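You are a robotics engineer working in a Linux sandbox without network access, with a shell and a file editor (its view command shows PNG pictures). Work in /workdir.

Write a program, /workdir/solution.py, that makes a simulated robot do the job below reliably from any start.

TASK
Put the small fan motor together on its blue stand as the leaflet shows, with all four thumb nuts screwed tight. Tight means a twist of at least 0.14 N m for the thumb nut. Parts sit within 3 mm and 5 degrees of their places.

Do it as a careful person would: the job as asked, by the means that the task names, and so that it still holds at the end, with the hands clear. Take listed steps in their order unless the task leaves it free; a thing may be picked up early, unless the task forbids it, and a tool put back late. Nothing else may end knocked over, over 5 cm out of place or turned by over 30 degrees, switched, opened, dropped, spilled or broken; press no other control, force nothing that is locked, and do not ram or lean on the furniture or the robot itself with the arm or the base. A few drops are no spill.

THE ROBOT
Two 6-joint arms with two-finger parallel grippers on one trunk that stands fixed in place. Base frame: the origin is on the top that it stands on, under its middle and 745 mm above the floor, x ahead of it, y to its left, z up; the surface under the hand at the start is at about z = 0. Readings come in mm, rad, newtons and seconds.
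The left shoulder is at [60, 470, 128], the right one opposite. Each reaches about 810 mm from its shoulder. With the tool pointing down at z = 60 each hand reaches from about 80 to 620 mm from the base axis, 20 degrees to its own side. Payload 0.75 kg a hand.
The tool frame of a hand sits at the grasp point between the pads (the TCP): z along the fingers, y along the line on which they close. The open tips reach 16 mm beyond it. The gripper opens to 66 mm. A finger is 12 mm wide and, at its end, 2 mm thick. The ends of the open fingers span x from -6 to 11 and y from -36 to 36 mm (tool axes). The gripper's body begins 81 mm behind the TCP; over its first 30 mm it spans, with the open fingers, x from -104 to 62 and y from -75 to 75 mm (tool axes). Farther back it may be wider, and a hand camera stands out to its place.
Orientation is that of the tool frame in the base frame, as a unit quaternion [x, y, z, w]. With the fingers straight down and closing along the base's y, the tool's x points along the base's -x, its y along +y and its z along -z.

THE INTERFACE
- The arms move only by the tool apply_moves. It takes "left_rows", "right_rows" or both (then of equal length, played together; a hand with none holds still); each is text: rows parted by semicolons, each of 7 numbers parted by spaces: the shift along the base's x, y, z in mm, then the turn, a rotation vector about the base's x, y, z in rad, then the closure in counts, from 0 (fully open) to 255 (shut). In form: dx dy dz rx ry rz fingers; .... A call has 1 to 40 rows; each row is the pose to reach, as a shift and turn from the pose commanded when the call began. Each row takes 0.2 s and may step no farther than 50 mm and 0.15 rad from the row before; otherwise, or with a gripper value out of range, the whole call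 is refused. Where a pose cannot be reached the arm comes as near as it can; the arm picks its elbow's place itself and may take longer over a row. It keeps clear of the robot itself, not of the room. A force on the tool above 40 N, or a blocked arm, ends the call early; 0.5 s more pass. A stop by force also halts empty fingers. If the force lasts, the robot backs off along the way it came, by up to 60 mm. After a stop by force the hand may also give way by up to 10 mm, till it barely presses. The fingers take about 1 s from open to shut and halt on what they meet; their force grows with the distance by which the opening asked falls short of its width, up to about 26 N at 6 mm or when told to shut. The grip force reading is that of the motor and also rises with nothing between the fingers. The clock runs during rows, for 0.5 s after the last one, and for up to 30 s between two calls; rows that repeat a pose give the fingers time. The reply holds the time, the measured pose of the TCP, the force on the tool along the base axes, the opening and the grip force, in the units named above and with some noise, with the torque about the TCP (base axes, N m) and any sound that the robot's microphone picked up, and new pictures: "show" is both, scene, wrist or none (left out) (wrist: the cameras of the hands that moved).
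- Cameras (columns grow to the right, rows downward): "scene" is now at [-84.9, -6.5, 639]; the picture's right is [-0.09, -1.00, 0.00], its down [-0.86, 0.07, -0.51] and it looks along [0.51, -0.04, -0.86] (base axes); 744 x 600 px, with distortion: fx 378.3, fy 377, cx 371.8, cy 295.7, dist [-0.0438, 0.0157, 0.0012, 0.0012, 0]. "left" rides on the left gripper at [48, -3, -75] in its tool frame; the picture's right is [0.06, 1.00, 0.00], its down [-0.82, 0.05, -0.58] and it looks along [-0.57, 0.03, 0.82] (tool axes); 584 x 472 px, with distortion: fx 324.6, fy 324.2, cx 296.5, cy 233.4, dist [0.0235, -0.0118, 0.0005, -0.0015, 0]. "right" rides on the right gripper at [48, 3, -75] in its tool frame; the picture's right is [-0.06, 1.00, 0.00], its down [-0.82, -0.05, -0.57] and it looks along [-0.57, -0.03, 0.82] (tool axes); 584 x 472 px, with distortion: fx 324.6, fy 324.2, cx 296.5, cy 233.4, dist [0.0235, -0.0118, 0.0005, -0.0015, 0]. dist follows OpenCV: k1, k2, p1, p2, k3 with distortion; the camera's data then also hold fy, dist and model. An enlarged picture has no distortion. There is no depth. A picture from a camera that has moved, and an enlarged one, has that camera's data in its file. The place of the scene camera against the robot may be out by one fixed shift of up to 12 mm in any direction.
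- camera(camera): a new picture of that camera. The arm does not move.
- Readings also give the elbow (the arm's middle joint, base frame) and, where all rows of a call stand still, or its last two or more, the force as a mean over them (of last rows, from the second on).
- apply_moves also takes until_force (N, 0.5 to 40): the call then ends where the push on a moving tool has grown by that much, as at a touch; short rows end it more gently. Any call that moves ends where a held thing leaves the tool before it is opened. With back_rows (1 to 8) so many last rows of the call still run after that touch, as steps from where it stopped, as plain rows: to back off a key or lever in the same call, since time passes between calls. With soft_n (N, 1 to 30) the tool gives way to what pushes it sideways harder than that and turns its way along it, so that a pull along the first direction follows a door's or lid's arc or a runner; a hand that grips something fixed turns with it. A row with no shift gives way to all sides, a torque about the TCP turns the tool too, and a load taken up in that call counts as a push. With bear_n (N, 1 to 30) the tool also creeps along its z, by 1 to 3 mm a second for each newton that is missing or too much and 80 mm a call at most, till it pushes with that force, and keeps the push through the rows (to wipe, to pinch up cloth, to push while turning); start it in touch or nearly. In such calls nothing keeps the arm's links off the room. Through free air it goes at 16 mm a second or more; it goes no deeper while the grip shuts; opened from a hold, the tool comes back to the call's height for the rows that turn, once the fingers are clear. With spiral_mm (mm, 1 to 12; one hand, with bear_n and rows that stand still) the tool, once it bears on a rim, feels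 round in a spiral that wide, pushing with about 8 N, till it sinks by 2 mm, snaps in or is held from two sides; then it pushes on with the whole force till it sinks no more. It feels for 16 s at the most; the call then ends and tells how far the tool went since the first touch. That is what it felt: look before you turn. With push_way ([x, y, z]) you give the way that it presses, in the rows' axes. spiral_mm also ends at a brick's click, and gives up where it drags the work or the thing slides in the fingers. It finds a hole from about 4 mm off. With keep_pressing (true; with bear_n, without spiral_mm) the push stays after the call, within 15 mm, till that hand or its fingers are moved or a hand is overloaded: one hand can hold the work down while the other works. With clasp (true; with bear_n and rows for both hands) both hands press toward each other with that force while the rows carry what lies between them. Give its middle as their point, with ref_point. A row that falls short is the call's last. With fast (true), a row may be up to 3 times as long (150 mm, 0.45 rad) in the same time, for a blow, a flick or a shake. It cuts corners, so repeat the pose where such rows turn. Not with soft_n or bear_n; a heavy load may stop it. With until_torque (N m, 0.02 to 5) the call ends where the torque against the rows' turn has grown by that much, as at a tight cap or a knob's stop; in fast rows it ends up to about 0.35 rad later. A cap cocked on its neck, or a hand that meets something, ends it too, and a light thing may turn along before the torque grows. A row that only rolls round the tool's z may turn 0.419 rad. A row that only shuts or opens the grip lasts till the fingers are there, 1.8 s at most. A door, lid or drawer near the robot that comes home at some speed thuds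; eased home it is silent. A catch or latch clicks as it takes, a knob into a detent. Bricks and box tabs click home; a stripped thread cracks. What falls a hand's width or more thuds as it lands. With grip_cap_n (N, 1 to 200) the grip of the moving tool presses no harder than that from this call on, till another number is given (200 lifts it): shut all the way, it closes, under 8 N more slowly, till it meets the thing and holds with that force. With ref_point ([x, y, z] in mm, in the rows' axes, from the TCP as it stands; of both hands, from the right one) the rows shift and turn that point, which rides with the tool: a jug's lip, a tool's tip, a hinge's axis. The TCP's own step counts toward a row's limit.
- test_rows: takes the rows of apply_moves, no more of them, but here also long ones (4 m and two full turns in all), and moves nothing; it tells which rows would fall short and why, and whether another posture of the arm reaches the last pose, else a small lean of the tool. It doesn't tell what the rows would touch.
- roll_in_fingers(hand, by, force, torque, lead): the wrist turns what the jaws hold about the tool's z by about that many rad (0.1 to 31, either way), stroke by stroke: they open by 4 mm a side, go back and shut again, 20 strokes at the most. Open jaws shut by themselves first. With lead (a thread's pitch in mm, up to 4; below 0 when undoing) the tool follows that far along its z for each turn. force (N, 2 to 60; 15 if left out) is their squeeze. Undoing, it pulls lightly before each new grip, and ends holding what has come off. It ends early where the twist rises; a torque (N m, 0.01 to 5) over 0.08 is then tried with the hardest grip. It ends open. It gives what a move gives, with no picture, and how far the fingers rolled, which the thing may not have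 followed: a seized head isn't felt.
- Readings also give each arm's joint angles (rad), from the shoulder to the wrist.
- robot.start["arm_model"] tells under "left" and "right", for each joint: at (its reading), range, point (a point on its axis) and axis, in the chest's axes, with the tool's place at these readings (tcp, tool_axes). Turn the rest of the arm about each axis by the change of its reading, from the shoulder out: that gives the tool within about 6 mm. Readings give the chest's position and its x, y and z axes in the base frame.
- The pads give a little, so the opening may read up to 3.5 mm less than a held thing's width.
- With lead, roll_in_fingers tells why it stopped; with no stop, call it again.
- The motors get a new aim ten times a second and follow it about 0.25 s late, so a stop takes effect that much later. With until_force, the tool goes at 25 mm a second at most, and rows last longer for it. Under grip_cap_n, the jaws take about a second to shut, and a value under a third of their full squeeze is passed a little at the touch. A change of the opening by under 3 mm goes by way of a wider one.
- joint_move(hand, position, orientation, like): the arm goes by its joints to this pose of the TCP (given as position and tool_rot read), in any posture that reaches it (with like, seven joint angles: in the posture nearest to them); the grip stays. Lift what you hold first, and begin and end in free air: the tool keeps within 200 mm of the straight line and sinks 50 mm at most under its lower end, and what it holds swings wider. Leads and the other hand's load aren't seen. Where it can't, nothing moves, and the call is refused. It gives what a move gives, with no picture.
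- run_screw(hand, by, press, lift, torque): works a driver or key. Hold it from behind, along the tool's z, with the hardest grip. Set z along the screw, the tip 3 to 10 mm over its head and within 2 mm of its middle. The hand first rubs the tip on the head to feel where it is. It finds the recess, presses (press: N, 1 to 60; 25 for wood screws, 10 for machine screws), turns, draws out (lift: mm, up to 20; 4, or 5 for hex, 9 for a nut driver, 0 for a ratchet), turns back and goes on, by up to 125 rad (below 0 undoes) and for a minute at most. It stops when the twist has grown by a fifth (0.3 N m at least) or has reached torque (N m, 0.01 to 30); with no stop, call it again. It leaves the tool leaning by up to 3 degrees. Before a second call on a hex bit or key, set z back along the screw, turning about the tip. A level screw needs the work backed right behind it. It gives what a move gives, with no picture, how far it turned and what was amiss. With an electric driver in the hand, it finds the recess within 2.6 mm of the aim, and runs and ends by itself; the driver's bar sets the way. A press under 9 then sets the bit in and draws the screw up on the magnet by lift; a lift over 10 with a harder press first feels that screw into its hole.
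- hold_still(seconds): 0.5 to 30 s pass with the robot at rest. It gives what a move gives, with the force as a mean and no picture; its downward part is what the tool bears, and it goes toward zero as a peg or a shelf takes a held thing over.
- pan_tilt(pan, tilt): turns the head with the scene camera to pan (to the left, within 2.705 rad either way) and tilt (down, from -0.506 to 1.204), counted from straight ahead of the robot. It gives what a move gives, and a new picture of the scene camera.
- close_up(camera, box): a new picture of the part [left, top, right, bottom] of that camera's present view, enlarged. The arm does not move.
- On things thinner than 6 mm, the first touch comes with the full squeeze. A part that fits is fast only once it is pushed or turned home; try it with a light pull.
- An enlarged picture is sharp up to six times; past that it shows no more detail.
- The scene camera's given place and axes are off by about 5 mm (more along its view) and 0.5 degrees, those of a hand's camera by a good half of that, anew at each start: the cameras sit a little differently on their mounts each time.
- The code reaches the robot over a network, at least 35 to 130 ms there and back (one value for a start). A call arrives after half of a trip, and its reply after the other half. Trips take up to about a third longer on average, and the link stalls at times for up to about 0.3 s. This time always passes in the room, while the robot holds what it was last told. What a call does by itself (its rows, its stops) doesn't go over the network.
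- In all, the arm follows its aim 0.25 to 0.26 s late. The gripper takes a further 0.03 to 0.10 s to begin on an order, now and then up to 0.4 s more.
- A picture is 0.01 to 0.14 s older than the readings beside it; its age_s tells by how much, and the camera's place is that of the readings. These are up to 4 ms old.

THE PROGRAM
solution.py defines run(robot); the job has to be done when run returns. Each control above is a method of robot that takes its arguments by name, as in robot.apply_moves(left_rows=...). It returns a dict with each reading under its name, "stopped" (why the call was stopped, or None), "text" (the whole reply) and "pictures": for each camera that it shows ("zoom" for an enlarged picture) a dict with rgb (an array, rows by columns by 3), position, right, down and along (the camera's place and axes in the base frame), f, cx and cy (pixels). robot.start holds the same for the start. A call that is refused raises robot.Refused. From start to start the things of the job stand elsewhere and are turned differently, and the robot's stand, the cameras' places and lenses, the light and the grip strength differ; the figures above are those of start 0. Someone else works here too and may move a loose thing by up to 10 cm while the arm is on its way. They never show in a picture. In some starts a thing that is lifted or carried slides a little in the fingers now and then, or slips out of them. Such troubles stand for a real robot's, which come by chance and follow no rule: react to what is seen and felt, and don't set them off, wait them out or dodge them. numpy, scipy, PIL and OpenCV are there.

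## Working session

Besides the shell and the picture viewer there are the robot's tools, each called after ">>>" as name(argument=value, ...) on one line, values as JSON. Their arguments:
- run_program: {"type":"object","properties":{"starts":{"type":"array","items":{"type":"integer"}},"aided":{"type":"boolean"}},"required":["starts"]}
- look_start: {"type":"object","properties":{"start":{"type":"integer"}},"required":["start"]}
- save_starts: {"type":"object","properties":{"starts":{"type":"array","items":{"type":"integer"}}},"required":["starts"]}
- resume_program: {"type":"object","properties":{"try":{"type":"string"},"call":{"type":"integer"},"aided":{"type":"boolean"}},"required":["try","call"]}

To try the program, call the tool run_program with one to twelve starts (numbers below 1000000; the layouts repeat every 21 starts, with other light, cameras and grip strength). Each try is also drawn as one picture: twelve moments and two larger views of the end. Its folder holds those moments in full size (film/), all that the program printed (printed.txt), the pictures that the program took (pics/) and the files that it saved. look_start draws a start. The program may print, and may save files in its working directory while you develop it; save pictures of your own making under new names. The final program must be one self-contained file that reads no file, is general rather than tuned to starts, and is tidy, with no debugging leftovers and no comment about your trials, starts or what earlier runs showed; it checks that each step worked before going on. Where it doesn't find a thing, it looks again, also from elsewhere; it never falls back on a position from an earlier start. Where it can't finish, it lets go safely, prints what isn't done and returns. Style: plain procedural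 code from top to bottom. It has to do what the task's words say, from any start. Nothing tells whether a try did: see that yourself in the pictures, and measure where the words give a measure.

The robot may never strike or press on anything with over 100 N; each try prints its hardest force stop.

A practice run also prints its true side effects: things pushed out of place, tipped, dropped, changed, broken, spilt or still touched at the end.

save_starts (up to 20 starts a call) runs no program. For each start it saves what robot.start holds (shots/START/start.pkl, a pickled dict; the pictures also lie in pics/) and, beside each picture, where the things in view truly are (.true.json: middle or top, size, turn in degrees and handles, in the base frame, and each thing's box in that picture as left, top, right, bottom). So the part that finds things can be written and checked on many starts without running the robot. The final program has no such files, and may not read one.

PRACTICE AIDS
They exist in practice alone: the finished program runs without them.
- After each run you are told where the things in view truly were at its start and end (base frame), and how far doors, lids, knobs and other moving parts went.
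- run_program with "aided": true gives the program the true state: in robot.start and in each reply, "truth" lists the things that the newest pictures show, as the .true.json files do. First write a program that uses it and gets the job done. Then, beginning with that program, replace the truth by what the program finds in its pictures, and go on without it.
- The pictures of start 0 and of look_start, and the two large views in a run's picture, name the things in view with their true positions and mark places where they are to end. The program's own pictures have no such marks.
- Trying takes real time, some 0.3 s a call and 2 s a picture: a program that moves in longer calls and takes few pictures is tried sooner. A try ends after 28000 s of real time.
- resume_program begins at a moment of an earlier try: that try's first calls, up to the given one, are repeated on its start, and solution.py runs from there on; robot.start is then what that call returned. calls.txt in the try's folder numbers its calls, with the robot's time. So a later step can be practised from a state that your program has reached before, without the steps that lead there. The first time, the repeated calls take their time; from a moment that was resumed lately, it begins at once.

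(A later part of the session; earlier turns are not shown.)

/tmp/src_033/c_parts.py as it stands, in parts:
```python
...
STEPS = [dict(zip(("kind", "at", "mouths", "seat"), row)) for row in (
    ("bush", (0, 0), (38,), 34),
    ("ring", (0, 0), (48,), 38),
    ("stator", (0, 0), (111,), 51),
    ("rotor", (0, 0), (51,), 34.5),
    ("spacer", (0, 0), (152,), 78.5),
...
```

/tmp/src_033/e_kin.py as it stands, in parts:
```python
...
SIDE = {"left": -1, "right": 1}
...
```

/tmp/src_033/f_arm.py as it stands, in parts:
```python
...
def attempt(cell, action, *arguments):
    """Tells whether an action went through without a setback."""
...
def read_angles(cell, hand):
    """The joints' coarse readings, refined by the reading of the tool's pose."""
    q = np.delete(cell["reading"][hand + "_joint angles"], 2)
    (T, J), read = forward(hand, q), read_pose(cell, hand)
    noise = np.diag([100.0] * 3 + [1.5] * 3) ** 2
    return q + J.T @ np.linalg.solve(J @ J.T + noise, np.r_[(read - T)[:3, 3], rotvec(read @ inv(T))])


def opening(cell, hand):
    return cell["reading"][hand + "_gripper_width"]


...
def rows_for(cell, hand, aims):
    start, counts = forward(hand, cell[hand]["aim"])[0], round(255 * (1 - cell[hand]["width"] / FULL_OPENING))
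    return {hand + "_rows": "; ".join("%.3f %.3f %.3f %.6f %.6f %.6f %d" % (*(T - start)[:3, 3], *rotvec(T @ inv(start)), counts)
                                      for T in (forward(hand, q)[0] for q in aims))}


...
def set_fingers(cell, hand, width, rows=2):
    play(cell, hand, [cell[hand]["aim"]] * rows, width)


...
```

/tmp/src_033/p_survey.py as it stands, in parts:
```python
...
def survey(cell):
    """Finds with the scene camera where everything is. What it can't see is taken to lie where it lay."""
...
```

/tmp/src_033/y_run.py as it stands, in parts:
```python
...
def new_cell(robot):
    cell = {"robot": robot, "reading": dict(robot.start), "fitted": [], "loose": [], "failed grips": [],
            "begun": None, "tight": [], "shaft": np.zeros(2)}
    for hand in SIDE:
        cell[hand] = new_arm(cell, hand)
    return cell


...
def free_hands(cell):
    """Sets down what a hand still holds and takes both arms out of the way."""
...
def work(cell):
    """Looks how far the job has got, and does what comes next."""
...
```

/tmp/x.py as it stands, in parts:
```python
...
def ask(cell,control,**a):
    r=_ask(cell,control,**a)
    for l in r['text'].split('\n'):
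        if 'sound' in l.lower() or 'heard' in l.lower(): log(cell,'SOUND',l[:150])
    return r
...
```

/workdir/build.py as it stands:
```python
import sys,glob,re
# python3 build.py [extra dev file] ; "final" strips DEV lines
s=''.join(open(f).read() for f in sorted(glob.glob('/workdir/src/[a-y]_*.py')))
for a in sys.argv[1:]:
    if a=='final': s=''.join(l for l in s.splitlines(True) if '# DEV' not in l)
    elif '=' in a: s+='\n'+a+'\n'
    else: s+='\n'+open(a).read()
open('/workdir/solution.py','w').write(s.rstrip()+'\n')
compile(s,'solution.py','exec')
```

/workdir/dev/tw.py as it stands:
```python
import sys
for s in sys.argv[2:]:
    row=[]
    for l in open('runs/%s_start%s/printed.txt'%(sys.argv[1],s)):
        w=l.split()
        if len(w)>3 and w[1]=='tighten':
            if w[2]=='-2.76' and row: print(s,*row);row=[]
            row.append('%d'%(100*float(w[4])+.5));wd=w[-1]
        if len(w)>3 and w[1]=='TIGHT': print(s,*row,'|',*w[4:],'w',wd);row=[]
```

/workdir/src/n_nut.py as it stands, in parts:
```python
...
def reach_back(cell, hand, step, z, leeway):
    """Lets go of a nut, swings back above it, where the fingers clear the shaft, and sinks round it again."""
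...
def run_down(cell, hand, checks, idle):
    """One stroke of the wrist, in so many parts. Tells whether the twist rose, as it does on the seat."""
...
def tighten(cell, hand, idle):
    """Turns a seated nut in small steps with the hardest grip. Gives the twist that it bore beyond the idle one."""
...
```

```bash
cd /workdir && for s in 128 132; do echo == $s; W=130 ./lg 033 $s 55 150 "travel|poise|motor|lying|STAND|SURVEY" | grep -E "PLAN|ENTER|at grasp|shut|LOWERED|place" | head -12; done; echo == 129;  W=130 ./lg 033 129 497 640 "travel|poise|motor|STAND|SURVEY|steady|shaft" | head -50
```

```text
== 128
 65.2 PLAN bush {'hand': 'right', 'tilt': 35, 'width': 32, 'way': 'direct'} turn 75 cost 22
 76.1 at grasp [0.7 -0.2 -0.9] depth 0.3
 77.6 shut 13.5 32.5
 79.2 place right (0, 0) 330 cost 18.8
 98.7 ENTER bush 38 try 0 depth 0.7 [-0.4 -0.1 37.3] [-0.3 0.2] F [-4.9, -7.9, 9.6]
 114.3 ENTER bush 38 try 1 depth 0.1 [-0.2 0.1 37.9] [1. -0.1] F [-5.4, -10.4, 9.9]
 124.3 ENTER bush 38 try 2 depth 0.1 [-0.3 0.3 37.9] [-0.4 -0. ] F [-4.4, -8.5, 10.0]
 134.7 ENTER bush 38 try 3 depth -0.9 [1.5 1.8 38.9] [0.4 -0.4] F [-3.7, -5.0, 9.1]
 148.6 ENTER bush 38 try 4 depth 3.3 [-0.7 -0.8 34.7] [0.6 0.1] F [-1.4, -2.4, 5.8]
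 148.6 LOWERED bush left 0.7 stuck 0 [-0.7 -0.8 34.7] [0.6 0.1] F [-1.4, -2.4, 5.8]
== 132
 61.7 PLAN bush {'hand': 'left', 'tilt': 35, 'width': 32, 'way': 'direct'} turn 285 cost 26
 72.8 at grasp [0.6 -0.4 -0.4] depth -0.0
 74.4 shut 13.3 32.8
 75.9 place left (0, 0) 30 cost 20.5
 95.2 ENTER bush 38 try 0 depth -0.7 [2.3 -2.7 38.7] [-0.6 0.5] F [-2.8, 4.1, 11.9]
 107.8 ENTER bush 38 try 1 depth -0.5 [1.4 -1.8 38.5] [-1.2 -0.2] F [-4.7, 7.1, 13.4]
 114.9 ENTER bush 38 try 2 depth 0.8 [-0. -0.2 37.2] [0. -0.2] F [-6.6, 8.0, 12.1]
 122.0 ENTER bush 38 try 3 depth 0.5 [-0.7 0.8 37.5] [-0.3 0. ] F [-5.4, 7.5, 13.1]
 133.0 ENTER bush 38 try 4 depth 2.9 [-1.2 1.1 35.1] [1.4 0.2] F [-0.3, 2.6, 4.1]
 133.0 LOWERED bush left 1.2 stuck 0 [-1.4 1.2 35.2] [1.4 0.2] F [-0.3, 2.6, 4.1]
== 129
 507.4 inspect bush 0.72 [138.4 11. 7.3] [-0.8 -2.4 2.3] lean 0
 507.4 PLAN bush {'hand': 'left', 'tilt': 20, 'width': 32, 'way': 'direct'} turn 255 cost 5
 510.2 lying bush 0.01 [0.7 -0.3 0.1] [0. -0. 0.]
 510.2 TROUBLE the bush has moved work>do_step>pick>reach_round>see_lying
 526.7 inspect bush 0.87 [197.2 -35.1 7.1] [-0.7 -0.6 4. ] lean 0
 526.7 PLAN bush {'hand': 'left', 'tilt': 20, 'width': 32, 'way': 'direct'} turn 285 cost 5
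 528.9 lying bush 0.83 [-0.4 -0.3 0.2] [0. 0. -0.]
 534.6 lying bush 0.83 [-0. -0.7 -1.1] [-0. -0. 0.]
 539.4 lying bush 0.85 [-0.2 0.1 -0. ] [-0. -0. 0.]
 539.4 at grasp [-0. 0.3 0.9] depth -0.8
 540.9 shut 13.0 29.7
 542.5 held bush w 13.0 0.86 0.85 0.82 0.66 [0.1 0.3 0.2] [-0. -0. 0.]
 542.5 place left (0, 0) 15 cost 5.0
 546.4 held bush w 13.0 0.85 0.84 0.81 0.81 [0. 0. -0.] [-0. -0. 0.]
 552.6 held bush w 13.0 0.86 0.85 0.81 0.81 [0. -0. -0.] [-0. -0. 0.]
 562.5 held bush w 13.1 0.35 0.34 0.42 0.72 [-1.1 0. 0.1] [0. 22.5 -0. ]
 562.5 ENTER bush 152 try 0 depth 2.9 [-0. -0.3 149.1] [10.5 -18.9] F [-0.6, 2.1, 5.9]
 567.4 held bush w 13.1 0.59 0.58 0.53 0.53 [-0.1 0. 0.2] [0. -0. -0.]
 577.2 held bush w 13.1 0.51 0.50 0.46 0.41 [0.4 -0. -0.8] [-0. -0. 0.]
 577.2 ENTER bush 96 try 0 depth 0.7 [-0.2 -0.3 95.3] [1.1 1.2] F [-5.9, 8.5, 11.1]
 580.3 held bush w 13.1 0.57 0.56 0.54 0.54 [0.2 -0. -0.6] [-0. 0. 0.]
 584.5 held bush w 13.1 0.51 0.50 0.50 0.37 [0.1 -0. -0.5] [-0. 0. 0.]
 584.5 ENTER bush 96 try 1 depth -0.4 [-0.7 -0. 96.4] [0.2 -0.1] F [-8.2, 13.7, 10.2]
 587.7 held bush w 13.1 0.55 0.54 0.51 0.47 [0.1 -0. -0.2] [-0. 0. 0.]
 605.8 held bush w 13.1 0.32 0.31 0.35 0.37 [0.3 0.1 -0.4] [-0. 3.2 0. ]
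 605.8 ENTER bush 96 try 2 depth 0.1 [0.5 -2. 95.9] [4.1 -0.5] F [-9.4, 14.4, 9.6]
 609.1 held bush w 13.1 0.46 0.45 0.40 0.40 [-0. -0. 0.] [-0. 0. 0.]
 616.1 held bush w 13.1 0.42 0.41 0.44 0.42 [0.2 0. -0.4] [-0. 2.2 0. ]
 616.1 ENTER bush 96 try 3 depth 0.4 [0.4 -0.6 95.6] [0.4 -1.2] F [-7.5, 11.4, 10.2]
 619.3 held bush w 13.1 0.60 0.59 0.54 0.54 [-0.1 -0. 0.2] [-0. 0. 0.]
 630.0 ENTER bush 96 try 4 depth 3.7 [-0.3 0.2 92.3] [0.4 -0.1] F [-1.3, 1.3, 2.4]
 630.0 held bush w 13.1 0.39 0.38 0.33 0.33 [0.2 -0. -0.4] [-0. 0. 0.]
 630.0 LOWERED bush left 0.4 stuck 0 [-0.5 0.5 92.4] [0.4 -0.1] F [-1.3, 1.3, 2.4]
 639.7 CHECK bush 0.53 [-0. -0. 0.2] lean 0.1 lacking 1
```

```bash
cd /workdir && echo == 131; W=130 ./lg 033 131 1140 1290 "travel|poise|motor|SURVEY|steady|shaft" | head -80
```

```text
== 131
1140.7 run 1.4 twist 0.063 0.06 18.4
1141.7 run 2.1 twist 0.232 0.21 18.4
1149.1 nut 0.52 [-0.2 -0.1] z 110.3 in hand [0.9 -0.6 28.1]
1151.8 round nut short 1.4 [0.6 -1.2]
1153.9 tighten -2.76 twist 0.002 0.03 18.5
1154.7 tighten -2.72 twist 0.068 0.11 18.5
1155.5 tighten -2.68 twist 0.114 0.15 18.9
1156.3 tighten -2.64 twist 0.107 0.13 18.9
1157.1 tighten -2.60 twist 0.140 0.18 18.9
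1158.0 tighten -2.56 twist 0.165 0.2 18.3
1158.8 tighten -2.52 twist 0.194 0.24 18.6
1159.6 tighten -2.48 twist 0.168 0.18 18.3
1160.4 tighten -2.44 twist 0.141 0.17 18.4
1161.2 tighten -2.40 twist 0.171 0.2 18.8
1162.0 tighten -2.36 twist 0.146 0.18 18.7
1162.9 tighten -2.32 twist 0.001 0.05 18.4
1163.8 tighten -2.28 twist 0.074 0.09 18.1
1164.7 tighten -2.24 twist 0.097 0.12 18.0
1165.5 tighten -2.20 twist 0.152 0.18 18.0
1166.3 tighten -2.16 twist 0.127 0.13 17.9
1167.1 tighten -2.12 twist 0.146 0.17 18.0
1167.9 tighten -2.08 twist -0.068 -0.03 17.6
1169.2 TROUBLE stopped in row 1 (left hand): the held thing left the tool; the commanded pose is now the measured one work>do_step
1176.0 STAND 0.61 [0. -0.1 0. ] -0.2
1176.0 CHECK nut 0.64 [-0. -0.1 -0.5] lean 0.2 lacking 3
1198.3 nut 0.53 [-0.1 -0. ] z 110.2 in hand [-0.5 0.2 20.9]
1203.8 round nut short -2.6 [0.7 -0.4]
1206.4 nut 0.52 [-0.1 -0. ] z 110.2 in hand [0.4 0.1 21.9]
1209.0 round nut short 0.8 [0.6 -1. ]
1211.8 run -2.1 twist 0.092 0.05 18.4
1213.3 run -1.4 twist 0.090 0.05 13.6
1215.0 TROUBLE stopped in row 2 (left hand): the held thing left the tool; the commanded pose is now the measured one work>do_step
1225.4 STAND 0.61 [-2.2 -2.1 0. ] 2.2
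1225.4 CHECK nut 0.63 [-0. -0. -0.3] lean 0.3 lacking 3
1246.1 nut 0.55 [-0.2 -0.1] z 109.8 in hand [-0.2 1. 22.6]
1251.7 round nut short -0.8 [-0. 0.6]
1254.4 run -2.1 twist 0.089 0.07 19.1
1255.4 run -1.4 twist 0.178 0.14 18.7
1261.3 nut 0.58 [-0.2 -0.1] z 109.7 in hand [1.7 6.5 26.2]
1269.6 round nut short 0.9 [0.3 -0.4]
1271.6 tighten -2.76 twist 0.125 0.14 18.9
1272.5 tighten -2.72 twist 0.117 0.14 19.2
1273.3 tighten -2.68 twist 0.141 0.19 19.2
1274.1 tighten -2.64 twist 0.103 0.1 19.2
1274.9 tighten -2.60 twist 0.050 0.09 18.5
1275.7 tighten -2.56 twist 0.054 0.08 18.5
1276.5 tighten -2.52 twist 0.021 0.03 18.4
1277.3 tighten -2.48 twist 0.114 0.15 18.8
1278.2 tighten -2.44 twist 0.122 0.13 18.8
1279.0 tighten -2.40 twist 0.120 0.17 18.8
1279.8 tighten -2.36 twist 0.218 0.26 18.8
1280.6 tighten -2.32 twist 0.215 0.22 18.8
1280.6 TIGHT (-24.0, -24.0) 0.216 idle 0.045 grip 22.2
1289.4 STAND 0.63 [-0. -0.1 0. ] 2.1
1289.4 CHECK nut 0.64 [-0. -0. -0.4] lean 0.3 lacking 3
```

```bash
cd /workdir && for r in 025 030 031 033; do for d in runs/${r}_*; do echo -n "${d#runs/} "; grep -E "PLAN bush|ENTER bush 38" $d/printed.txt | awk '/PLAN/{h=$5;t=$7} /ENTER/{printf "%s%s:%s ", ($6==0?h t:""),$6,$8}' | tr -d "'"; echo; done; done
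```

```text
025_start0 left,35,0:3.2 
025_start1 right,35,0:0.5 1:0.8 2:-0.7 3:-0.6 4:3.2 
025_start2 right,35,0:3.4 
025_start3 right,35,0:0.3 1:3.6 
025_start4 right,35,0:-1.2 1:3.4 
025_start5 left,35,0:-9.8 1:-8.0 2:-9.9 3:-11.1 4:-9.8 5:-4.9 6:-8.5 7:-8.0 right,35,0:0.8 1:3.3 
025_start6 left,35,0:-0.6 
025_start7 right,35,0:-0.6 1:3.5 
030_start2 right,35,0:3.6 
030_start5 right,35,0:3.8 
030_start6 left,35,0:4.1 
031_start113 right,35,0:3.9 
031_start114 right,35,0:0.4 1:3.7 
031_start115 right,35,0:0.3 1:3.3 
031_start116 right,35,0:0.4 1:3.3 
031_start117 left,35,0:3.4 
031_start118 right,35,0:0.3 1:3.1 
031_start119 left,35,0:3.4 
031_start120 right,35,0:1.4 1:3.5 
031_start121 right,35,0:4.0 
031_start122 right,35,0:3.8 
031_start123 right,35,0:1.2 1:3.4 
031_start124 right,35,0:-0.3 1:3.2 
033_start125 left,35,0:3.6 
033_start126 left,35,0:3.5 
033_start127 right,35,0:-0.1 1:3.3 
033_start128 right,35,0:0.7 1:0.1 2:0.1 3:-0.9 4:3.3 
033_start129 right,35,0:-0.1 1:3.3 
033_start130 right,35,0:3.7 
033_start131 left,35,0:3.8 
033_start132 left,35,0:-0.7 1:-0.5 2:0.8 3:0.5 4:2.9 
033_start133 right,35,0:0.8 1:1.6 2:0.3 3:1.8 4:1.9 5:-0.8 6:0.9 7:0.7 8:-0.1 9:-0.3 10:1.4 11:-0.2 right,35,0:1.0 1:3.3 
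033_start135 right,35,0:3.5 
033_start142 right,35,0:0.4 1:3.3 
033_start144 right,35,0:3.6 
```

```bash
cd /workdir && echo == 130; W=130 ./lg 033 130 1185 1260 "travel|poise|SURVEY|steady|shaft" | head -30; echo == 132;  W=130 ./lg 033 132 1730 1830 "travel|poise|SURVEY|shaft|motor" | head -40;  echo == 126;  W=130 ./lg 033 126 1820 1930 "travel|poise|SURVEY|shaft|motor" | head -40
```

```text
== 130
1195.5 motor 0.51 [0.2 0.3 0.1] [0. 0.2 0.2]
1195.5 nut 0.34 [-0.1 -0. ] z 113.9 in hand [1.7 -1. 24.7]
1201.2 round nut short -1.8 [0.6 0.3]
1204.3 run 0.0 twist 0.014 0.0 18.5
1206.3 run 2.8 twist 0.039 0.01 18.6
1213.8 motor 0.51 [0.2 0.4 0.3] [0.2 0.3 0.3]
1213.8 nut 0.29 [-0.1 -0. ] z 113.4 in hand [1.7 -1.1 23.9]
1213.8 TROUBLE the nut is not on its stud work>do_step>put_on>screw>reach_back>see_nut
1220.8 STAND 0.63 [0.1 -0. 0. ] -0.2
1220.8 CHECK nut 0.69 [0.1 -0.1 2.7] lean 0.9 lacking 2
1228.8 motor 0.56 [0.1 0.5 0.5] [0.1 0.2 0.3]
1240.0 motor 0.53 [0.2 0.5 0.3] [0.2 0.3 0.2]
1240.0 nut 0.36 [-0. 0.] z 113.7 in hand [1.3 1.2 22.6]
1245.5 round nut short 1.1 [-0.1 -0.8]
1249.1 run 0.0 twist 0.020 -0.01 18.6
1251.1 run 2.8 twist 0.043 0.0 18.6
1258.4 motor 0.53 [0.3 0.3 0.2] [0.3 0.3 0.3]
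1258.4 nut 0.36 [-0.1 -0. ] z 113.0 in hand [-0. -0.9 25.7]
== 132
1736.7 nut 0.63 [-0. 0.] z 109.8 in hand [-1.2 0.8 23.7]
1745.6 steady 3 [-0.4 -0.7] [-3.2 -0. -0.3]
1747.4 round nut short -1.7 [0.4 0.9]
1749.9 nut 0.61 [-0. 0.] z 109.8 in hand [-1.1 0.9 23.8]
1759.0 steady 3 [0.3 -0.3] [-2.9 -0.4 0. ]
1760.9 round nut short -7.1 [-0.5 -0.3]
1763.4 nut 0.66 [-0. 0.] z 109.7 in hand [0. 1. 31.1]
1763.4 steady 0 [-0. -0.4] [-3. -0.2 0. ]
1765.8 round nut short -2.9 [0. 0.5]
1770.1 nut 0.62 [-0. 0.1] z 110.0 in hand [0.9 0.1 20.6]
1770.1 steady 0 [0.2 0.2] [-2.8 -0.4 0. ]
1772.6 round nut short -4.8 [0.1 0.4]
1776.9 nut 0.59 [-0. 0.] z 109.9 in hand [0.2 -0.2 20.4]
1776.9 steady 0 [-0.6 -0. ] [-2.8 -0.2 0. ]
1779.4 round nut short -4.1 [0.5 0. ]
1779.4 TROUBLE the fingers don't get round a nut work>do_step>put_on>screw>reach_back
1790.7 STAND 0.66 [0.4 -0.9 0. ] -0.2
1790.7 CHECK nut 0.66 [-0. -0. -0.1] lean 0.3 lacking 1
1814.6 nut 0.60 [-0.1 0.1] z 109.9 in hand [-0.6 0.1 20.7]
1814.6 steady 0 [-0.7 -0.6] [-3.9 2.6 0. ]
1817.0 round nut short -2.2 [1.1 0.5]
1819.5 nut 0.63 [-0.1 0. ] z 110.1 in hand [-1.3 0.9 24.3]
1823.0 steady 1 [0.5 0.8] [-3.4 2.3 0. ]
1824.8 round nut short -1.9 [-0.2 -0.7]
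1827.5 run -2.1 twist 0.277 0.26 19.1
== 126
1824.1 steady 2 [0.4 0.9] [-3.2 0.6 -0.1]
1826.0 round nut short -3.2 [-0.4 -0.6]
1830.5 nut 0.57 [0. -0.] z 112.6 in hand [1.6 -0.9 18.3]
1834.2 steady 1 [0.2 1. ] [-3.4 0.7 -0. ]
1838.0 round nut short 2.1 [0.2 -1.2]
1841.8 run 0.0 twist 0.053 0.03 18.9
1843.8 run 2.8 twist 0.036 0.02 18.9
1853.2 nut 0.65 [0. -0.] z 111.5 in hand [0.4 0.2 27.2]
1853.2 steady 0 [-0.1 0.2] [-3.3 0.5 0. ]
1856.0 round nut short -2.2 [-0.3 -0.6]
1858.6 nut 0.64 [0. -0.] z 111.6 in hand [1.1 -0.2 25.6]
1858.6 steady 0 [0.2 0.8] [-3.1 0.5 0. ]
1861.3 round nut short -5.7 [-0.5 -1.4]
1864.0 nut 0.63 [0. 0.] z 111.7 in hand [0.6 -0.2 23. ]
1864.0 steady 0 [-0.1 0.4] [-3.1 0.4 0. ]
1866.7 round nut short -9.9 [-0.5 -1.7]
1871.2 nut 0.61 [0. 0.1] z 111.8 in hand [1. -0.2 23. ]
1871.2 steady 0 [0.1 0.6] [-3. 0.4 0. ]
1874.0 round nut short -9.2 [-0.4 -0.8]
1878.5 nut 0.64 [0. 0.] z 111.6 in hand [0.7 0.2 25.5]
1878.5 steady 0 [0.2 0.3] [-3.2 0.4 0. ]
1881.0 round nut short -4.6 [0.4 -0.2]
1881.0 TROUBLE the fingers don't get round a nut work>do_step>put_on>screw>reach_back
1892.5 STAND 0.66 [0.4 -0.5 -0. ] -0.9
1892.5 CHECK nut 0.67 [0. 0. 1.9] lean 0.6 lacking 1
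1918.9 nut 0.58 [0. -0.] z 111.9 in hand [0.1 1.2 19.6]
1922.4 steady 1 [-0.7 -0.6] [-4. 3.2 -0.3]
1924.3 round nut short -1.4 [0.1 -0.5]
1927.0 run -2.1 twist 0.053 0.02 19.4
1928.0 run -1.4 twist 0.040 0.02 19.2
1929.1 run -0.7 twist 0.034 0.01 19.1
```

```bash
cd /workdir && cat dev/chk.py | head -30; python3 dev/chk.py 033 | cut -c1-250; python3 dev/tw.py 033 125 126 142 | cut -c1-220
```

```text
import glob,sys,collections
D=collections.defaultdict(lambda:([],[]))
for run in sys.argv[1:]:
  for f in sorted(glob.glob('runs/%s_*/printed.txt'%run)):
    n=0
    for l in open(f):
        w=l.replace('EMPTY','EMPTY ').split()
        if len(w)>3 and w[1]=='SURVEY': n=int(w[3])
        if len(w)>4 and w[0]=='EMPTY': D[w[3]][0].append(float(w[4]))
        elif len(w)>4 and w[1]=='CHECK': D[w[2]][1].append(float(w[3]))
for k,(e,p) in D.items(): print(k,'empty',sorted(e)[-5:],'present',sorted(p)[:7])
bush empty [0.2, 0.2, 0.21, 0.21, 0.31] present [0.15, 0.51, 0.52, 0.53, 0.53, 0.54, 0.55]
ring empty [0.23, 0.24, 0.24, 0.25, 0.25] present [0.52, 0.54, 0.6, 0.61, 0.62, 0.66, 0.69]
stator empty [0.18, 0.18, 0.19, 0.21, 0.22] present [0.79, 0.79, 0.79, 0.8, 0.8, 0.81, 0.81]
rotor empty [0.27, 0.28, 0.3, 0.3, 0.33] present [0.68, 0.69, 0.69, 0.7, 0.7, 0.7, 0.71]
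spacer empty [0.21, 0.23, 0.23, 0.24, 0.34] present [0.63, 0.68, 0.68, 0.68, 0.69, 0.69, 0.69]
bell empty [0.17, 0.17, 0.18, 0.18, 0.2] present [0.85, 0.86, 0.86, 0.86, 0.86, 0.86, 0.86]
cover empty [0.14, 0.15, 0.16, 0.16, 0.18] present [0.69, 0.69, 0.7, 0.7, 0.7, 0.71, 0.71]
nut empty [0.15, 0.15, 0.15, 0.17, 0.21] present [0.6, 0.6, 0.61, 0.61, 0.61, 0.62, 0.63]
125 5 1 6 4 2 5 3 9 7 9 11 11 14 13 12 12 16 7 8 6 6 5
125 17 16 19 15 18 15 20 18 20 14 14 3 2 9 9 11 8 9 -8 -5 -4 | 0.183 idle 0.045 grip 23.2 w 16.8
125 11 12 12 13 14 17 14 14 10 11 7 5 4 2 2 5 8 12 15 17 14 13
125 7 7 4 10 10 14 15 15 15 12 13 12 10 8 4 4 5 6 10 13 20 23 | 0.214 idle 0.052 grip 23.5 w 18.9
125 11 13 15 14 14 17 19 16 19 15 12 8 0 1 7 9 11 14 -9 -6 -6 | 0.177 idle 0.052 grip 23.1 w 16.7
125 0 2 10 11 17 17 16 14 14 7 8 8 4 2 0 1 9 14 14 18 20 15 | 0.166 idle 0.051 grip 22.7 w 19.0
126 6 3 9 10 11 14 13 13 16 17 19 19 15 20 20 18 15 16 3 2 6 9 | 0.184 idle 0.047 grip 20.3 w 18.3
126 11 12 10 13 14 12 16 10 13 12 7 5 7 -4 4 10 7 15 14 11 18 17
126 6 5 4 4 8 13 15 15 20 25 | 0.226 idle 0.049 grip 21.1 w 18.5
126 11 8 9 11 9 5 5 3 0 5 6 11 13 15 13 17 16 14 19 12 11 9 | 0.166 idle 0.052 grip 20.7 w 19.4
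126 -1 6 10 13 13 16 18 17 13 15 10 8 7 4 4 5 6 7 14 15 16 16 | 0.159 idle 0.045 grip 21.1 w 19.0
142 16 14 19 20 19 16 20 18 23 | 0.208 idle 0.045 grip 20.5 w 18.6
142 4 1 5 8 13 12 14 8 15 15 15 12 13 9 10 9 4 6 2 -1 0 6
142 8 13 12 9 8 6 2 4 3 10 14 17 19 18 17 15 16 16 13 2 7 8 | 0.179 idle 0.045 grip 21.0 w 18.5
142 6 4 8 11 14 16 14 18 12 15 13 12 5 8 7 5 5 4 7 11 13 15
142 8 8 7 2 5 4 11 13 16 16 17 16 14 9 9 7 7 4 2 6 11 7 | 0.161 idle 0.029 grip 21.4 w 18.6
142 12 13 14 11 10 7 7 4 1 4 1 9 15 13 16 20 20 18 13 18 15 7 | 0.183 idle 0.024 grip 21.1 w 18.7
```

```bash
cd /workdir && cat dev/x1.py; grep -v -E "travel|poise|steady|motor|lying|run |round nut| nut 0" runs/032_start122/printed.txt | tail -45 | cut -c1-260
```

```text
def run(robot):
    cell=new_cell(robot);hand='left';arm=cell[hand]
    for h in SIDE: park(cell,h)
    jump(cell,hand,np.array([0.0,-0.6,1.5,0,0.67,-2.8]))
    R={}
    for way in (1,-1,1,-1):
        for a in np.linspace(-2.8,2.8,15)[::way][1:]:
            roll_to(cell,hand,a-way*.12);roll_to(cell,hand,a)
            R.setdefault(round(a,1),{1:[],-1:[]})[way].append((9*SIDE[hand]*(arm['aim']-read_angles(cell,hand))[5],-np.dot(cell['reading'][hand+'_torque'],read_pose(cell,hand)[:3,2])))
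    for a,r in sorted(R.items()):
        if r[1] and r[-1]: u,d=np.mean(r[1],0),np.mean(r[-1],0);print('ROLL',a,'load',(u+d)*500,'friction',(u-d)*500)
    work(cell);free_hands(cell);survey(cell)
    def nuts(tag):
        r=robot.camera(camera='scene');print('NUT',tag,[(t['centre'],t['yaw']) for t in r['truth'] if t['name']=='thumb nut' and t['centre'][2]>100])
        return r
    while not cell['tight']: attempt(cell,do_step,STEPS[-2:-1]);free_hands(cell);survey(cell)
    r=nuts('after mine');print('NUT',[t for t in r['truth'] if t['name']=='thumb nut' and t['centre'][2]>100])
    step=cell['tight'][0];cell['fitted']=[]
    global screw
    def screw(cell,hand,step,z):
        for tq in (0.08,0.11,0.14):
            reach_back(cell,hand,step,110,1.6);set_fingers(cell,hand,0)
            aims=[cell[hand]['aim']+np.r_[0,0,0,0,0,SIDE[hand]*.015*k] for k in range(1,41)]
            r=ask(cell,'apply_moves',**rows_for(cell,hand,aims),until_torque=tq);print('UNTIL',tq,r['stopped'],r[hand+'_torque'])
            cell[hand]['aim']=read_angles(cell,hand) if r['stopped'] else aims[-1]
            set_fingers(cell,hand,25,3);nuts(tq)
        for tq in (0.14,0.17,0.2):
            reach_back(cell,hand,step,110,2.5);roll_to(cell,hand,-1)
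            r=ask(cell,'roll_in_fingers',hand=hand,by=2,force=15,torque=tq,lead=0.8);print('ROLLIN',tq,r['stopped'],[l for l in r['text'].split('\n') if 'roll' in l or 'twist' in l]);nuts(tq)
            cell[hand]['aim']=read_angles(cell,hand)
    attempt(cell,resume_nut,step,110)
    print(' '*3000)
 193.7 shut 18.6 22.2
 195.4 held nut w 18.6 0.57 0.55 0.54 0.54 [-0.1 -0.  -1.7] [0. 0. 0.]
 195.4 place left (-24.0, -24.0) 90 cost 2.7
 202.1 held nut w 18.6 0.57 0.54 0.49 0.49 [ 0.2 -0.  -0.5] [0. 0. 0.]
 208.3 held nut w 18.6 0.53 0.53 0.52 0.53 [-0.1  0.1  0.3] [ 0.  0. -0.]
 224.6 ENTER nut 118 try 0 depth 3.0 [-24.  -24.5 115. ] [-0.1 -0.1] F [-0.6, -0.4, 8.3]
 366.2   tighten -2.76 twist 0.120 0.16 18.9
 367.0   tighten -2.72 twist 0.132 0.16 18.9
 367.8   tighten -2.68 twist 0.152 0.2 18.9
 368.5   tighten -2.64 twist 0.141 0.18 18.9
 369.3   tighten -2.60 twist 0.171 0.21 18.9
 370.1   tighten -2.56 twist 0.186 0.21 18.9
 370.9   tighten -2.52 twist 0.158 0.2 18.7
 371.7   tighten -2.48 twist 0.116 0.12 18.8
 372.5   tighten -2.44 twist 0.118 0.14 18.9
 373.3   tighten -2.40 twist 0.102 0.11 18.9
 374.2   tighten -2.36 twist 0.066 0.09 18.9
 375.0   tighten -2.32 twist 0.061 0.08 18.9
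 375.8   tighten -2.28 twist 0.036 0.05 18.9
 376.6   tighten -2.24 twist 0.023 0.05 18.8
 377.3   tighten -2.20 twist 0.034 0.05 18.7
 378.1   tighten -2.16 twist 0.089 0.11 18.6
 378.9   tighten -2.12 twist 0.113 0.14 18.6
 379.7   tighten -2.08 twist 0.164 0.17 18.6
 380.6   tighten -2.04 twist 0.165 0.19 18.6
 381.4   tighten -2.00 twist 0.160 0.19 18.6
 382.2   tighten -1.96 twist 0.151 0.18 18.7
 382.9   tighten -1.92 twist 0.164 0.19 18.8
 382.9 TIGHT (-24.0, -24.0) 0.164 idle 0.047 grip 22.0
 391.4 STAND 0.77 [-0.9 -0.4 -0. ] -1.0
  EMPTY 391.5 CHECK bush 0.16 [-0.  -0.   3.6] lean 0.1 lacking 2
 391.4 SURVEY fitted 1 cpu 20 sta(252,173)87 cov(346,-253,L12)84 bel(370,432)91 hol(447,-80)58 nut(388,-75)79 nut(273,41)77 nut(438,-227)74 bus(320,199)69 bus(116,41)58 spa(263,398)77 rot(462,-151)61 rin(370,176)67 rin(367,328)66 lacking []
NUT after mine [([328.0, 46.0, 130.0], -43.0)]
NUT [{'name': 'thumb nut', 'centre': [328.0, 46.0, 130.0], 'size': [20.0, 20.0, 22.0], 'yaw': -43.0, 'tilt': 0, 'foot_top_z': [119.0, 141.0]}]
UNTIL 0.08 stopped in row 13 (left hand): the torque grew by the amount asked; the commanded pose is now the measured one [-0.1, -0.1, -0.02]
NUT 0.08 [([328.0, 46.0, 130.0], -43.0)]
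UNTIL 0.11 stopped in row 15 (left hand): the torque grew by the amount asked; the commanded pose is now the measured one [-0.14, -0.11, -0.02]
NUT 0.11 [([328.0, 46.0, 130.0], -43.0)]
UNTIL 0.14 stopped in row 16 (left hand): the torque grew by the amount asked; the commanded pose is now the measured one [-0.07, -0.13, 0.04]
NUT 0.14 [([328.0, 46.0, 130.0], -43.0)]
ROLLIN 0.14 the twist at the wrist rose to the torque asked for ['fingers rolled: 1.344', 'stopped: the twist at the wrist rose to the torque asked for']
NUT 0.14 [([325.0, 38.0, 130.0], -41.0)]
ROLLIN 0.17 the jaws are shut, and hold nothing ['fingers rolled: 0.0']
NUT 0.17 [([311.0, 35.0, 130.0], -51.0)]
                                                                                                                                                                                                                                                                    
```

```bash
cd /workdir && cat > dev/x3.py <<'EOF'
def run(robot):
    cell=new_cell(robot)
    work(cell);free_hands(cell);survey(cell)
    def nuts(tag):
        r=robot.camera(camera='scene');T=r['truth']+robot.camera(camera=H[0])['truth']
        print('NUT',tag,set((tuple(t['centre']),t['yaw']) for t in T if (t['name']=='thumb nut' and t['centre'][2]>100) or 'stand' in t['name']),flush=True)
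    H=['left']
    def until(hand,tq,step,n):
        aims=[cell[hand]['aim']+np.r_[0,0,0,0,0,SIDE[hand]*step*k] for k in range(1,n+1)]
        r=ask(cell,'apply_moves',**rows_for(cell,hand,aims),until_torque=tq)
        cell[hand]['aim']=read_angles(cell,hand) if r['stopped'] else aims[-1]
        print('UNTIL',tq,(r['stopped'] or '')[:18],'at %.3f'%(SIDE[hand]*cell[hand]['aim'][5]),opening(cell,hand),flush=True)
        return bool(r['stopped'])
    global screw
    def screw(cell,hand,step,z):
        H[0]=hand;idle=[.045,.045];seated=False
        while not seated:
            z=reach_back(cell,hand,step,np.clip(z,110,115.7),2.2)
            if z>111.6: run_down(cell,hand,2,idle)
            else:
                set_fingers(cell,hand,13)
                for _ in range(4):
                    seated=seated or until(hand,0.05,.035,40)
        def stair(tqs):
            for tq in tqs:
                attempt(cell,reach_back,hand,step,110,1.6);nuts('');set_fingers(cell,hand,0)
                until(hand,tq,.012,40) or until(hand,tq,.012,40)
        stair((0.05,0.08,0.11))
        for _ in range(2):
            attempt(cell,reach_back,hand,step,110,1.6);nuts('');print('MINE %.3f'%tighten(cell,hand,idle))
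        stair((0.14,0.16,0.18,0.2,0.22,0.18,0.2))
        attempt(cell,reach_back,hand,step,110,1.6);nuts('')
        cell['tight'].append(step)
    for _ in range(4):
        if not cell['tight']: attempt(cell,do_step,STEPS[-2:-1]);free_hands(cell);survey(cell)
    print(' '*3000)
EOF
cat dev/z.py dev/x3.py > /tmp/x.py; sed -i 's/^def run(robot):/\ndef run(robot):/' /tmp/x.py; (cat dev/z.py; echo; cat dev/x3.py) > /tmp/x.py; python3 build.py /tmp/x.py MAXT=99
```

```text
(no output)
```

>>> run_program(starts=[126,142], aided=true)

```text
start 126: the program ran to its end; ended at 1216 s after 611 calls; force stops 1, the hardest at 57 N; side effects: none; picture: runs/034_start126/film.png
truly, at the start (base frame, mm): bronze bush middle [421.0, 113.0, 16.0], turned 125.0 degrees; felt oil ring middle [482.0, 20.0, 14.0], turned -1.0 degrees; bronze bush middle [459.0, 61.0, 16.0], turned 116.0 degrees; felt oil ring middle [261.0, 268.0, 14.0], turned -4.0 degrees; copper wound stator middle [278.0, 175.0, 26.0], turned 3.0 degrees; rotor middle [178.0, -207.0, 59.0], turned 99.0 degrees; shaft spacer middle [452.0, 359.0, 5.0], turned 79.0 degrees; end bell middle [101.0, 72.0, 9.0], turned 11.0 degrees; round vented cover middle [479.0, -285.0, 19.0], turned -72.0 degrees; thumb nut middle [275.0, 90.0, 20.0], turned 87.0 degrees; thumb nut middle [489.0, -110.0, 20.0], turned 100.0 degrees; thumb nut middle [292.0, -235.0, 20.0], turned -117.0 degrees; thumb nut middle [446.0, -29.0, 20.0], turned 162.0 degrees; motor stand middle [353.0, 20.0, 68.0], turned -90.0 degrees; yellow t-shirt middle [311.0, 558.0, 32.0], its own corners (two of the hem, then the upper outer ends) [[290.0, 615.0, 1.0], [337.0, 565.0, 1.0], [301.0, 452.0, 4.0], [275.0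, 530.0, 1.0]], the middle of its top edge [278.0, 543.0, 59.0], 18% lying open; motor parts board middle [363.0, 20.0, 13.0], turned -90.0 degrees
truly, at the end (base frame, mm): bronze bush middle [421.0, 113.0, 16.0], turned 125.0 degrees; felt oil ring middle [482.0, 20.0, 14.0], turned -1.0 degrees; bronze bush middle [459.0, 61.0, 16.0], turned 116.0 degrees; felt oil ring middle [261.0, 268.0, 14.0], turned -3.0 degrees; copper wound stator middle [278.0, 175.0, 26.0], turned 3.0 degrees; rotor middle [178.0, -207.0, 59.0], turned 99.0 degrees; shaft spacer middle [452.0, 359.0, 5.0], turned 79.0 degrees; end bell middle [101.0, 72.0, 9.0], turned 11.0 degrees; round vented cover middle [479.0, -285.0, 19.0], turned -71.0 degrees; thumb nut middle [275.0, 90.0, 20.0], turned 87.0 degrees; thumb nut middle [489.0, -110.0, 20.0], turned 100.0 degrees; thumb nut middle [329.0, -4.0, 130.0], turned 51.0 degrees; thumb nut middle [446.0, -29.0, 20.0], turned 162.0 degrees; yellow t-shirt middle [311.0, 558.0, 32.0], its own corners (two of the hem, then the upper outer ends) [[290.0, 615.0, 1.0], [337.0, 565.0, 1.0], [301.0, 452.0, 4.0], [275.0, 530.0, 1.0]], the middle of its top edge [278.0, 543.0, 59.0], 18% lying open

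start 142: the program ran to its end; ended at 945 s after 505 calls; force stops 0; side effects: none; picture: runs/034_start142/film.png
truly, at the start (base frame, mm): bronze bush middle [263.0, 396.0, 7.0], turned -180.0 degrees; felt oil ring middle [329.0, 186.0, 14.0], turned -161.0 degrees; bronze bush middle [145.0, 111.0, 7.0], turned -67.0 degrees; felt oil ring middle [305.0, 351.0, 14.0], turned 52.0 degrees; copper wound stator middle [536.0, 352.0, 17.0], turned 39.0 degrees; rotor middle [403.0, 60.0, 68.0], turned -28.0 degrees; shaft spacer middle [326.0, 302.0, 14.0], turned -147.0 degrees; end bell middle [195.0, 303.0, 18.0], turned 65.0 degrees; round vented cover middle [319.0, -266.0, 18.0], turned 16.0 degrees; thumb nut middle [122.0, 147.0, 9.0], turned -39.0 degrees; thumb nut middle [425.0, -57.0, 20.0], turned 130.0 degrees; thumb nut middle [214.0, 74.0, 20.0], turned 19.0 degrees; thumb nut middle [224.0, -151.0, 20.0], turned 1.0 degrees; yellow t-shirt middle [261.0, 608.0, 32.0], its own corners (two of the hem, then the upper outer ends) [[240.0, 665.0, 1.0], [287.0, 615.0, 1.0], [251.0, 502.0, 4.0], [225.0, 580.0, 1.0]], the middle of its top edge [228.0, 593.0, 59.0], 18% lying open; motor stand middle [303.0, 70.0, 68.0], turned -90.0 degrees; motor parts board middle [313.0, 70.0, 13.0], turned -90.0 degrees
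truly, at the end (base frame, mm): bronze bush middle [263.0, 396.0, 7.0], turned -180.0 degrees; felt oil ring middle [329.0, 186.0, 14.0], turned -162.0 degrees; bronze bush middle [145.0, 111.0, 7.0], turned -67.0 degrees; felt oil ring middle [305.0, 351.0, 14.0], turned 52.0 degrees; copper wound stator middle [536.0, 352.0, 17.0], turned 39.0 degrees; rotor middle [403.0, 60.0, 68.0], turned -28.0 degrees; shaft spacer middle [326.0, 302.0, 14.0], turned -147.0 degrees; end bell middle [195.0, 304.0, 18.0], turned 65.0 degrees; round vented cover middle [319.0, -265.0, 18.0], turned 17.0 degrees; thumb nut middle [122.0, 147.0, 9.0], turned -39.0 degrees; thumb nut middle [425.0, -57.0, 20.0], turned 130.0 degrees; thumb nut middle [276.0, 49.0, 130.0], turned 152.0 degrees; thumb nut middle [224.0, -150.0, 20.0], turned 1.0 degrees; yellow t-shirt middle [261.0, 608.0, 32.0], its own corners (two of the hem, then the upper outer ends) [[240.0, 665.0, 1.0], [287.0, 615.0, 1.0], [251.0, 502.0, 4.0], [225.0, 580.0, 1.0]], the middle of its top edge [228.0, 593.0, 59.0], 18% lying open; green shorts middle [551.0, 564.0, 31.0], its own corners (two of the hem, then the upper outer ends) [[588.0, 533.0, 1.0], [625.0, 630.0, 2.0], [434.0, 630.0, 2.0], [509.0, 511.0, 2.0]], the middle of its top edge [450.0, 478.0, 1.0], 22% lying open
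```

```bash
cd /workdir && for s in 126 142; do echo == $s; grep -E "^NUT|^UNTIL|^MINE|TROUBLE|SOUND|tighten" runs/034_start$s/printed.txt | awk '/tighten -/{printf "%d ", $5*100; next} {print}' | cut -c1-200; done
```

```text
== 126
UNTIL 0.05  at -1.400 18.6
UNTIL 0.05  at 0.000 18.6
UNTIL 0.05 stopped in row 38  at 1.281 18.6
 245.6 TROUBLE the right arm doesn't get to its place reach_back>steady
NUT  {((353.0, 20.0, 68.0), -90.0), ((329.0, -4.0, 130.0), 66.0)}
UNTIL 0.05  at -2.320 0.3
UNTIL 0.05  at -1.840 0.3
 269.8 TROUBLE stopped in row 5 (right hand): the force on the tool passed its limit at 57 N (the readings are from after the stop); the commanded pose is now the measured one reach_back>stroke>play>h
NUT  {((353.0, 20.0, 68.0), -90.0), ((329.0, -4.0, 130.0), 66.0)}
UNTIL 0.08  at -1.386 0.1
UNTIL 0.08  at -0.906 0.1
 303.9 SOUND ['right hand out of reach, approached as far as the arm can: row 2 (row 2: the arm is stretched; short by 12.0 mm and 0.052 rad)']
 454.9 TROUBLE the fingers don't get round a nut reach_back
NUT  {((353.0, 20.0, 68.0), -90.0), ((329.0, -4.0, 130.0), 66.0)}
UNTIL 0.11  at -2.485 0.1
UNTIL 0.11  at -2.005 0.1
 639.6 TROUBLE the fingers don't get round a nut reach_back
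NUT  {((353.0, 20.0, 68.0), -90.0), ((329.0, -4.0, 130.0), 66.0)}
-2 MINE 0.000
 807.6 TROUBLE the fingers don't get round a nut reach_back
NUT  {((353.0, 20.0, 68.0), -90.0), ((329.0, -4.0, 130.0), 66.0)}
0 MINE 0.000
NUT  {((353.0, 20.0, 68.0), -90.0), ((329.0, -4.0, 130.0), 66.0)}
UNTIL 0.14 stopped in row 14  at -2.761 18.8
NUT  {((329.0, -4.0, 130.0), 59.0), ((353.0, 20.0, 68.0), -90.0)}
UNTIL 0.16 stopped in row 13  at -2.688 19.1
 925.8 TROUBLE the fingers don't get round a nut reach_back
NUT  {((353.0, 20.0, 68.0), -90.0), ((329.0, -4.0, 130.0), 56.0)}
UNTIL 0.18  at -2.320 18.8
UNTIL 0.18  at -1.840 18.9
 999.5 TROUBLE the fingers don't get round a nut reach_back
NUT  {((329.0, -4.0, 130.0), 54.0), ((353.0, 20.0, 68.0), -90.0)}
UNTIL 0.2  at -2.320 18.9
UNTIL 0.2  at -1.840 19.2
NUT  {((329.0, -4.0, 130.0), 53.0), ((353.0, 20.0, 68.0), -90.0)}
UNTIL 0.22  at -2.320 19.0
UNTIL 0.22  at -1.840 19.3
NUT  {((353.0, 20.0, 68.0), -90.0), ((329.0, -4.0, 130.0), 51.0)}
UNTIL 0.18 stopped in row 20  at -2.606 18.7
NUT  {((353.0, 20.0, 68.0), -90.0), ((329.0, -4.0, 130.0), 51.0)}
UNTIL 0.2  at -2.320 19.1
UNTIL 0.2  at -1.840 19.3
1196.9 TROUBLE the fingers don't get round a nut reach_back
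NUT  {((353.0, 20.0, 68.0), -90.0), ((329.0, -4.0, 130.0), 51.0)}
== 142
UNTIL 0.05  at -1.400 19.0
UNTIL 0.05  at 0.000 18.8
UNTIL 0.05  at 1.400 18.8
UNTIL 0.05  at 2.800 18.8
UNTIL 0.05  at -1.400 18.5
UNTIL 0.05  at 0.000 18.5
UNTIL 0.05  at 1.400 18.5
UNTIL 0.05  at 2.800 18.5
UNTIL 0.05  at -1.400 19.0
UNTIL 0.05  at 0.000 18.9
UNTIL 0.05  at 1.400 18.8
UNTIL 0.05  at 2.800 18.8
UNTIL 0.05  at -1.400 18.9
UNTIL 0.05  at 0.000 19.1
UNTIL 0.05 stopped in row 32  at 1.097 19.1
NUT  {((302.0, 70.0, 68.0), -91.0), ((278.0, 47.0, 130.0), 173.0)}
UNTIL 0.05 stopped in row 3 ( at -2.795 18.6
 563.4 TROUBLE the fingers don't get round a nut reach_back
NUT  {((302.0, 70.0, 68.0), -91.0), ((278.0, 47.0, 130.0), 173.0)}
UNTIL 0.08 stopped in row 4 ( at -2.783 18.4
NUT  {((302.0, 70.0, 68.0), -91.0), ((278.0, 47.0, 130.0), 173.0)}
UNTIL 0.11 stopped in row 13  at -2.678 18.8
NUT  {((302.0, 70.0, 68.0), -91.0), ((278.0, 47.0, 130.0), 170.0)}
9 12 12 15 15 17 19 17 18 18 16 12 17 13 8 11 6 6 6 10 14 14 MINE 0.184
NUT  {((302.0, 71.0, 68.0), -91.0), ((278.0, 47.0, 130.0), 161.0)}
15 11 10 8 8 11 9 18 18 19 18 19 16 15 12 10 9 6 7 6 9 18 MINE 0.188
NUT  {((301.0, 71.0, 68.0), -91.0), ((277.0, 47.0, 130.0), 159.0)}
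UNTIL 0.14 stopped in row 4 ( at -2.793 19.1
NUT  {((301.0, 71.0, 68.0), -91.0), ((277.0, 47.0, 130.0), 159.0)}
UNTIL 0.16 stopped in row 32  at -2.452 19.0
NUT  {((301.0, 71.0, 68.0), -91.0), ((277.0, 48.0, 130.0), 159.0)}
UNTIL 0.18 stopped in row 37  at -2.410 18.8
NUT  {((301.0, 71.0, 68.0), -91.0), ((277.0, 48.0, 130.0), 159.0)}
UNTIL 0.2 stopped in row 33  at -2.440 19.1
NUT  {((301.0, 71.0, 68.0), -91.0), ((277.0, 48.0, 130.0), 158.0)}
UNTIL 0.22  at -2.320 18.8
UNTIL 0.22  at -1.840 18.2
NUT  {((276.0, 48.0, 130.0), 153.0), ((301.0, 72.0, 68.0), -92.0)}
UNTIL 0.18  at -2.320 18.8
UNTIL 0.18  at -1.840 18.6
NUT  {((276.0, 49.0, 130.0), 152.0), ((301.0, 72.0, 68.0), -92.0)}
UNTIL 0.2 stopped in row 34  at -2.346 19.0
NUT  {((276.0, 49.0, 130.0), 152.0), ((301.0, 72.0, 68.0), -92.0)}
```

```bash
cd /workdir && W=170 ./lg 034 126 50 275 "travel|motor|lying|SURVEY|held|run " | tail -48; W=170 ./lg 034 126 850 1000 "travel|motor|lying|SURVEY|held|run |steady" | head -30
```

```text
 51.9 stand right 0.77 [-0.1 0.1 -0.1] [-0.1 0. 0. ]
 57.0 STAND 0.79 [0. -0. -0.] -0.3
 67.1 inspect nut 0.82 [289. -235.4 19.2] [0. -1.7 2.9] lean 0
 67.1 PLAN nut {'hand': 'right', 'tilt': 0, 'width': 38, 'way': 'direct'} turn 45 cost 6
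 75.4 poise short -1.3 drag 0.70 q [0.8 0. 2.1 -0. 0.9 0.1]
 75.4 steady 0 [0.1 0.4] [0. 0. 0.]
 77.5 at grasp [0.5 0.2 0.7] depth -0.7
 78.9 shut 18.4 21.0
 80.5 place right (-24.0, -24.0) 165 cost 6.0
 95.9 poise short -2.8 drag 0.68 q [1.1 0.7 0.7 -0. 1.7 -2.6]
 105.1 steady 3 [0. -0.2] [-0. -0. -0.1]
 107.0 ENTER nut 118 try 0 depth 1.1 [-23.2 -23.6 116.9] [-0.1 -0.1] F [-3.6, -5.6, 2.9]
 118.0 nut 0.75 [-0. 0.1] z 115.1 in hand [-0.6 1.1 28.9]
 124.2 steady 2 [0.3 -0.7] [0.1 -0.4 -0.5]
 126.0 round nut short -1.0 [-0.2 0.4]
 139.6 nut 0.76 [-0.1 0.2] z 114.5 in hand [0.7 0.1 27. ]
 139.6 steady 0 [-0.1 -0.3] [0.4 -0.6 0. ]
 142.0 round nut short 0.7 [0.1 -0.2]
 155.1 nut 0.80 [-0. 0.1] z 113.8 in hand [1.1 -0.3 28.5]
 155.1 steady 0 [-0.1 0.3] [0.7 -0.7 0. ]
 157.4 round nut short -0.5 [0.5 -0.9]
 171.0 nut 0.79 [-0. 0.1] z 113.1 in hand [1. -0.6 27.6]
 171.0 steady 0 [-0.4 0.4] [0.7 -0.7 0. ]
 173.3 round nut short -1.6 [0.3 -1.1]
 186.9 nut 0.77 [-0. 0.1] z 112.2 in hand [2.2 -1.3 31.9]
 190.1 steady 1 [-0.1 -0.4] [0.4 -0.8 -0.3]
 191.9 round nut short -0.6 [0.1 0.1]
 205.0 nut 0.77 [-0.1 0.2] z 111.5 in hand [0.9 0.4 26.7]
 205.0 steady 0 [0.3 -0.4] [0.7 -0.8 0. ]
 207.2 round nut short 0.2 [-0.5 0.1]
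 242.4 nut 0.74 [0. 0.1] z 111.1 in hand [-1.3 -1.8 39.4]
 245.6 TROUBLE the right arm doesn't get to its place reach_back>steady
 269.8 TROUBLE stopped in row 5 (right hand): the force on the tool passed its limit at 57 N (the readings are from after the stop); the commanded pose is now the measure
 851.6 round nut short -7.2 [0.7 -0.6]
 854.3 nut 0.76 [-0. 0.2] z 110.5 in hand [2.3 1.2 39.8]
 856.5 round nut short -2.2 [-0.1 -1.1]
 859.1 nut 0.83 [-0. 0.2] z 110.8 in hand [1.3 3.3 53.1]
 864.3 round nut short -4.5 [0.3 -0.7]
 866.9 nut 0.78 [-0. 0.2] z 110.5 in hand [1.7 1.6 42.6]
 877.7 round nut short -7.7 [-0. -1.4]
 880.4 nut 0.79 [-0. 0.2] z 110.2 in hand [3.9 0.8 43.1]
 888.3 round nut short 0.5 [-0.5 -0.4]
 899.2 nut 0.78 [-0. 0.2] z 110.7 in hand [0.2 4.1 46. ]
 904.3 round nut short -4.3 [-1.2 -0.8]
 907.0 nut 0.77 [-0. 0.2] z 110.5 in hand [2.7 2. 43.4]
 909.2 round nut short -3.6 [-0.9 -0.4]
 911.8 nut 0.78 [-0. 0.2] z 110.5 in hand [2.7 2.4 45. ]
 915.9 round nut short -3.2 [-0.7 -1.1]
 918.6 nut 0.79 [0. 0.1] z 110.7 in hand [3.5 2.6 48.4]
 920.8 round nut short -4.6 [-0.4 0.1]
 923.5 nut 0.79 [-0. 0.1] z 110.5 in hand [2.5 3. 47.6]
 925.8 round nut short -7.3 [-1.1 -1.1]
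 925.8 TROUBLE the fingers don't get round a nut reach_back
 957.0 nut 0.75 [-0. 0.2] z 110.4 in hand [2.5 6. 44.1]
 965.1 round nut short -6.2 [-0.7 -1.1]
 967.8 nut 0.80 [0. 0.1] z 110.8 in hand [3.5 1. 54.4]
 978.6 round nut short -4.2 [-0.5 -0.3]
 981.3 nut 0.78 [0. 0.1] z 110.7 in hand [1.1 2.2 52.2]
 989.4 round nut short -4.1 [-0.4 -0.5]
 992.1 nut 0.80 [0. 0.1] z 110.8 in hand [2.7 1.6 50.9]
 994.4 round nut short -4.1 [0. -0.4]
 997.1 nut 0.81 [0. 0.1] z 110.8 in hand [2.7 1.3 49.8]
 999.5 round nut short -6.8 [-0.6 -1.4]
```

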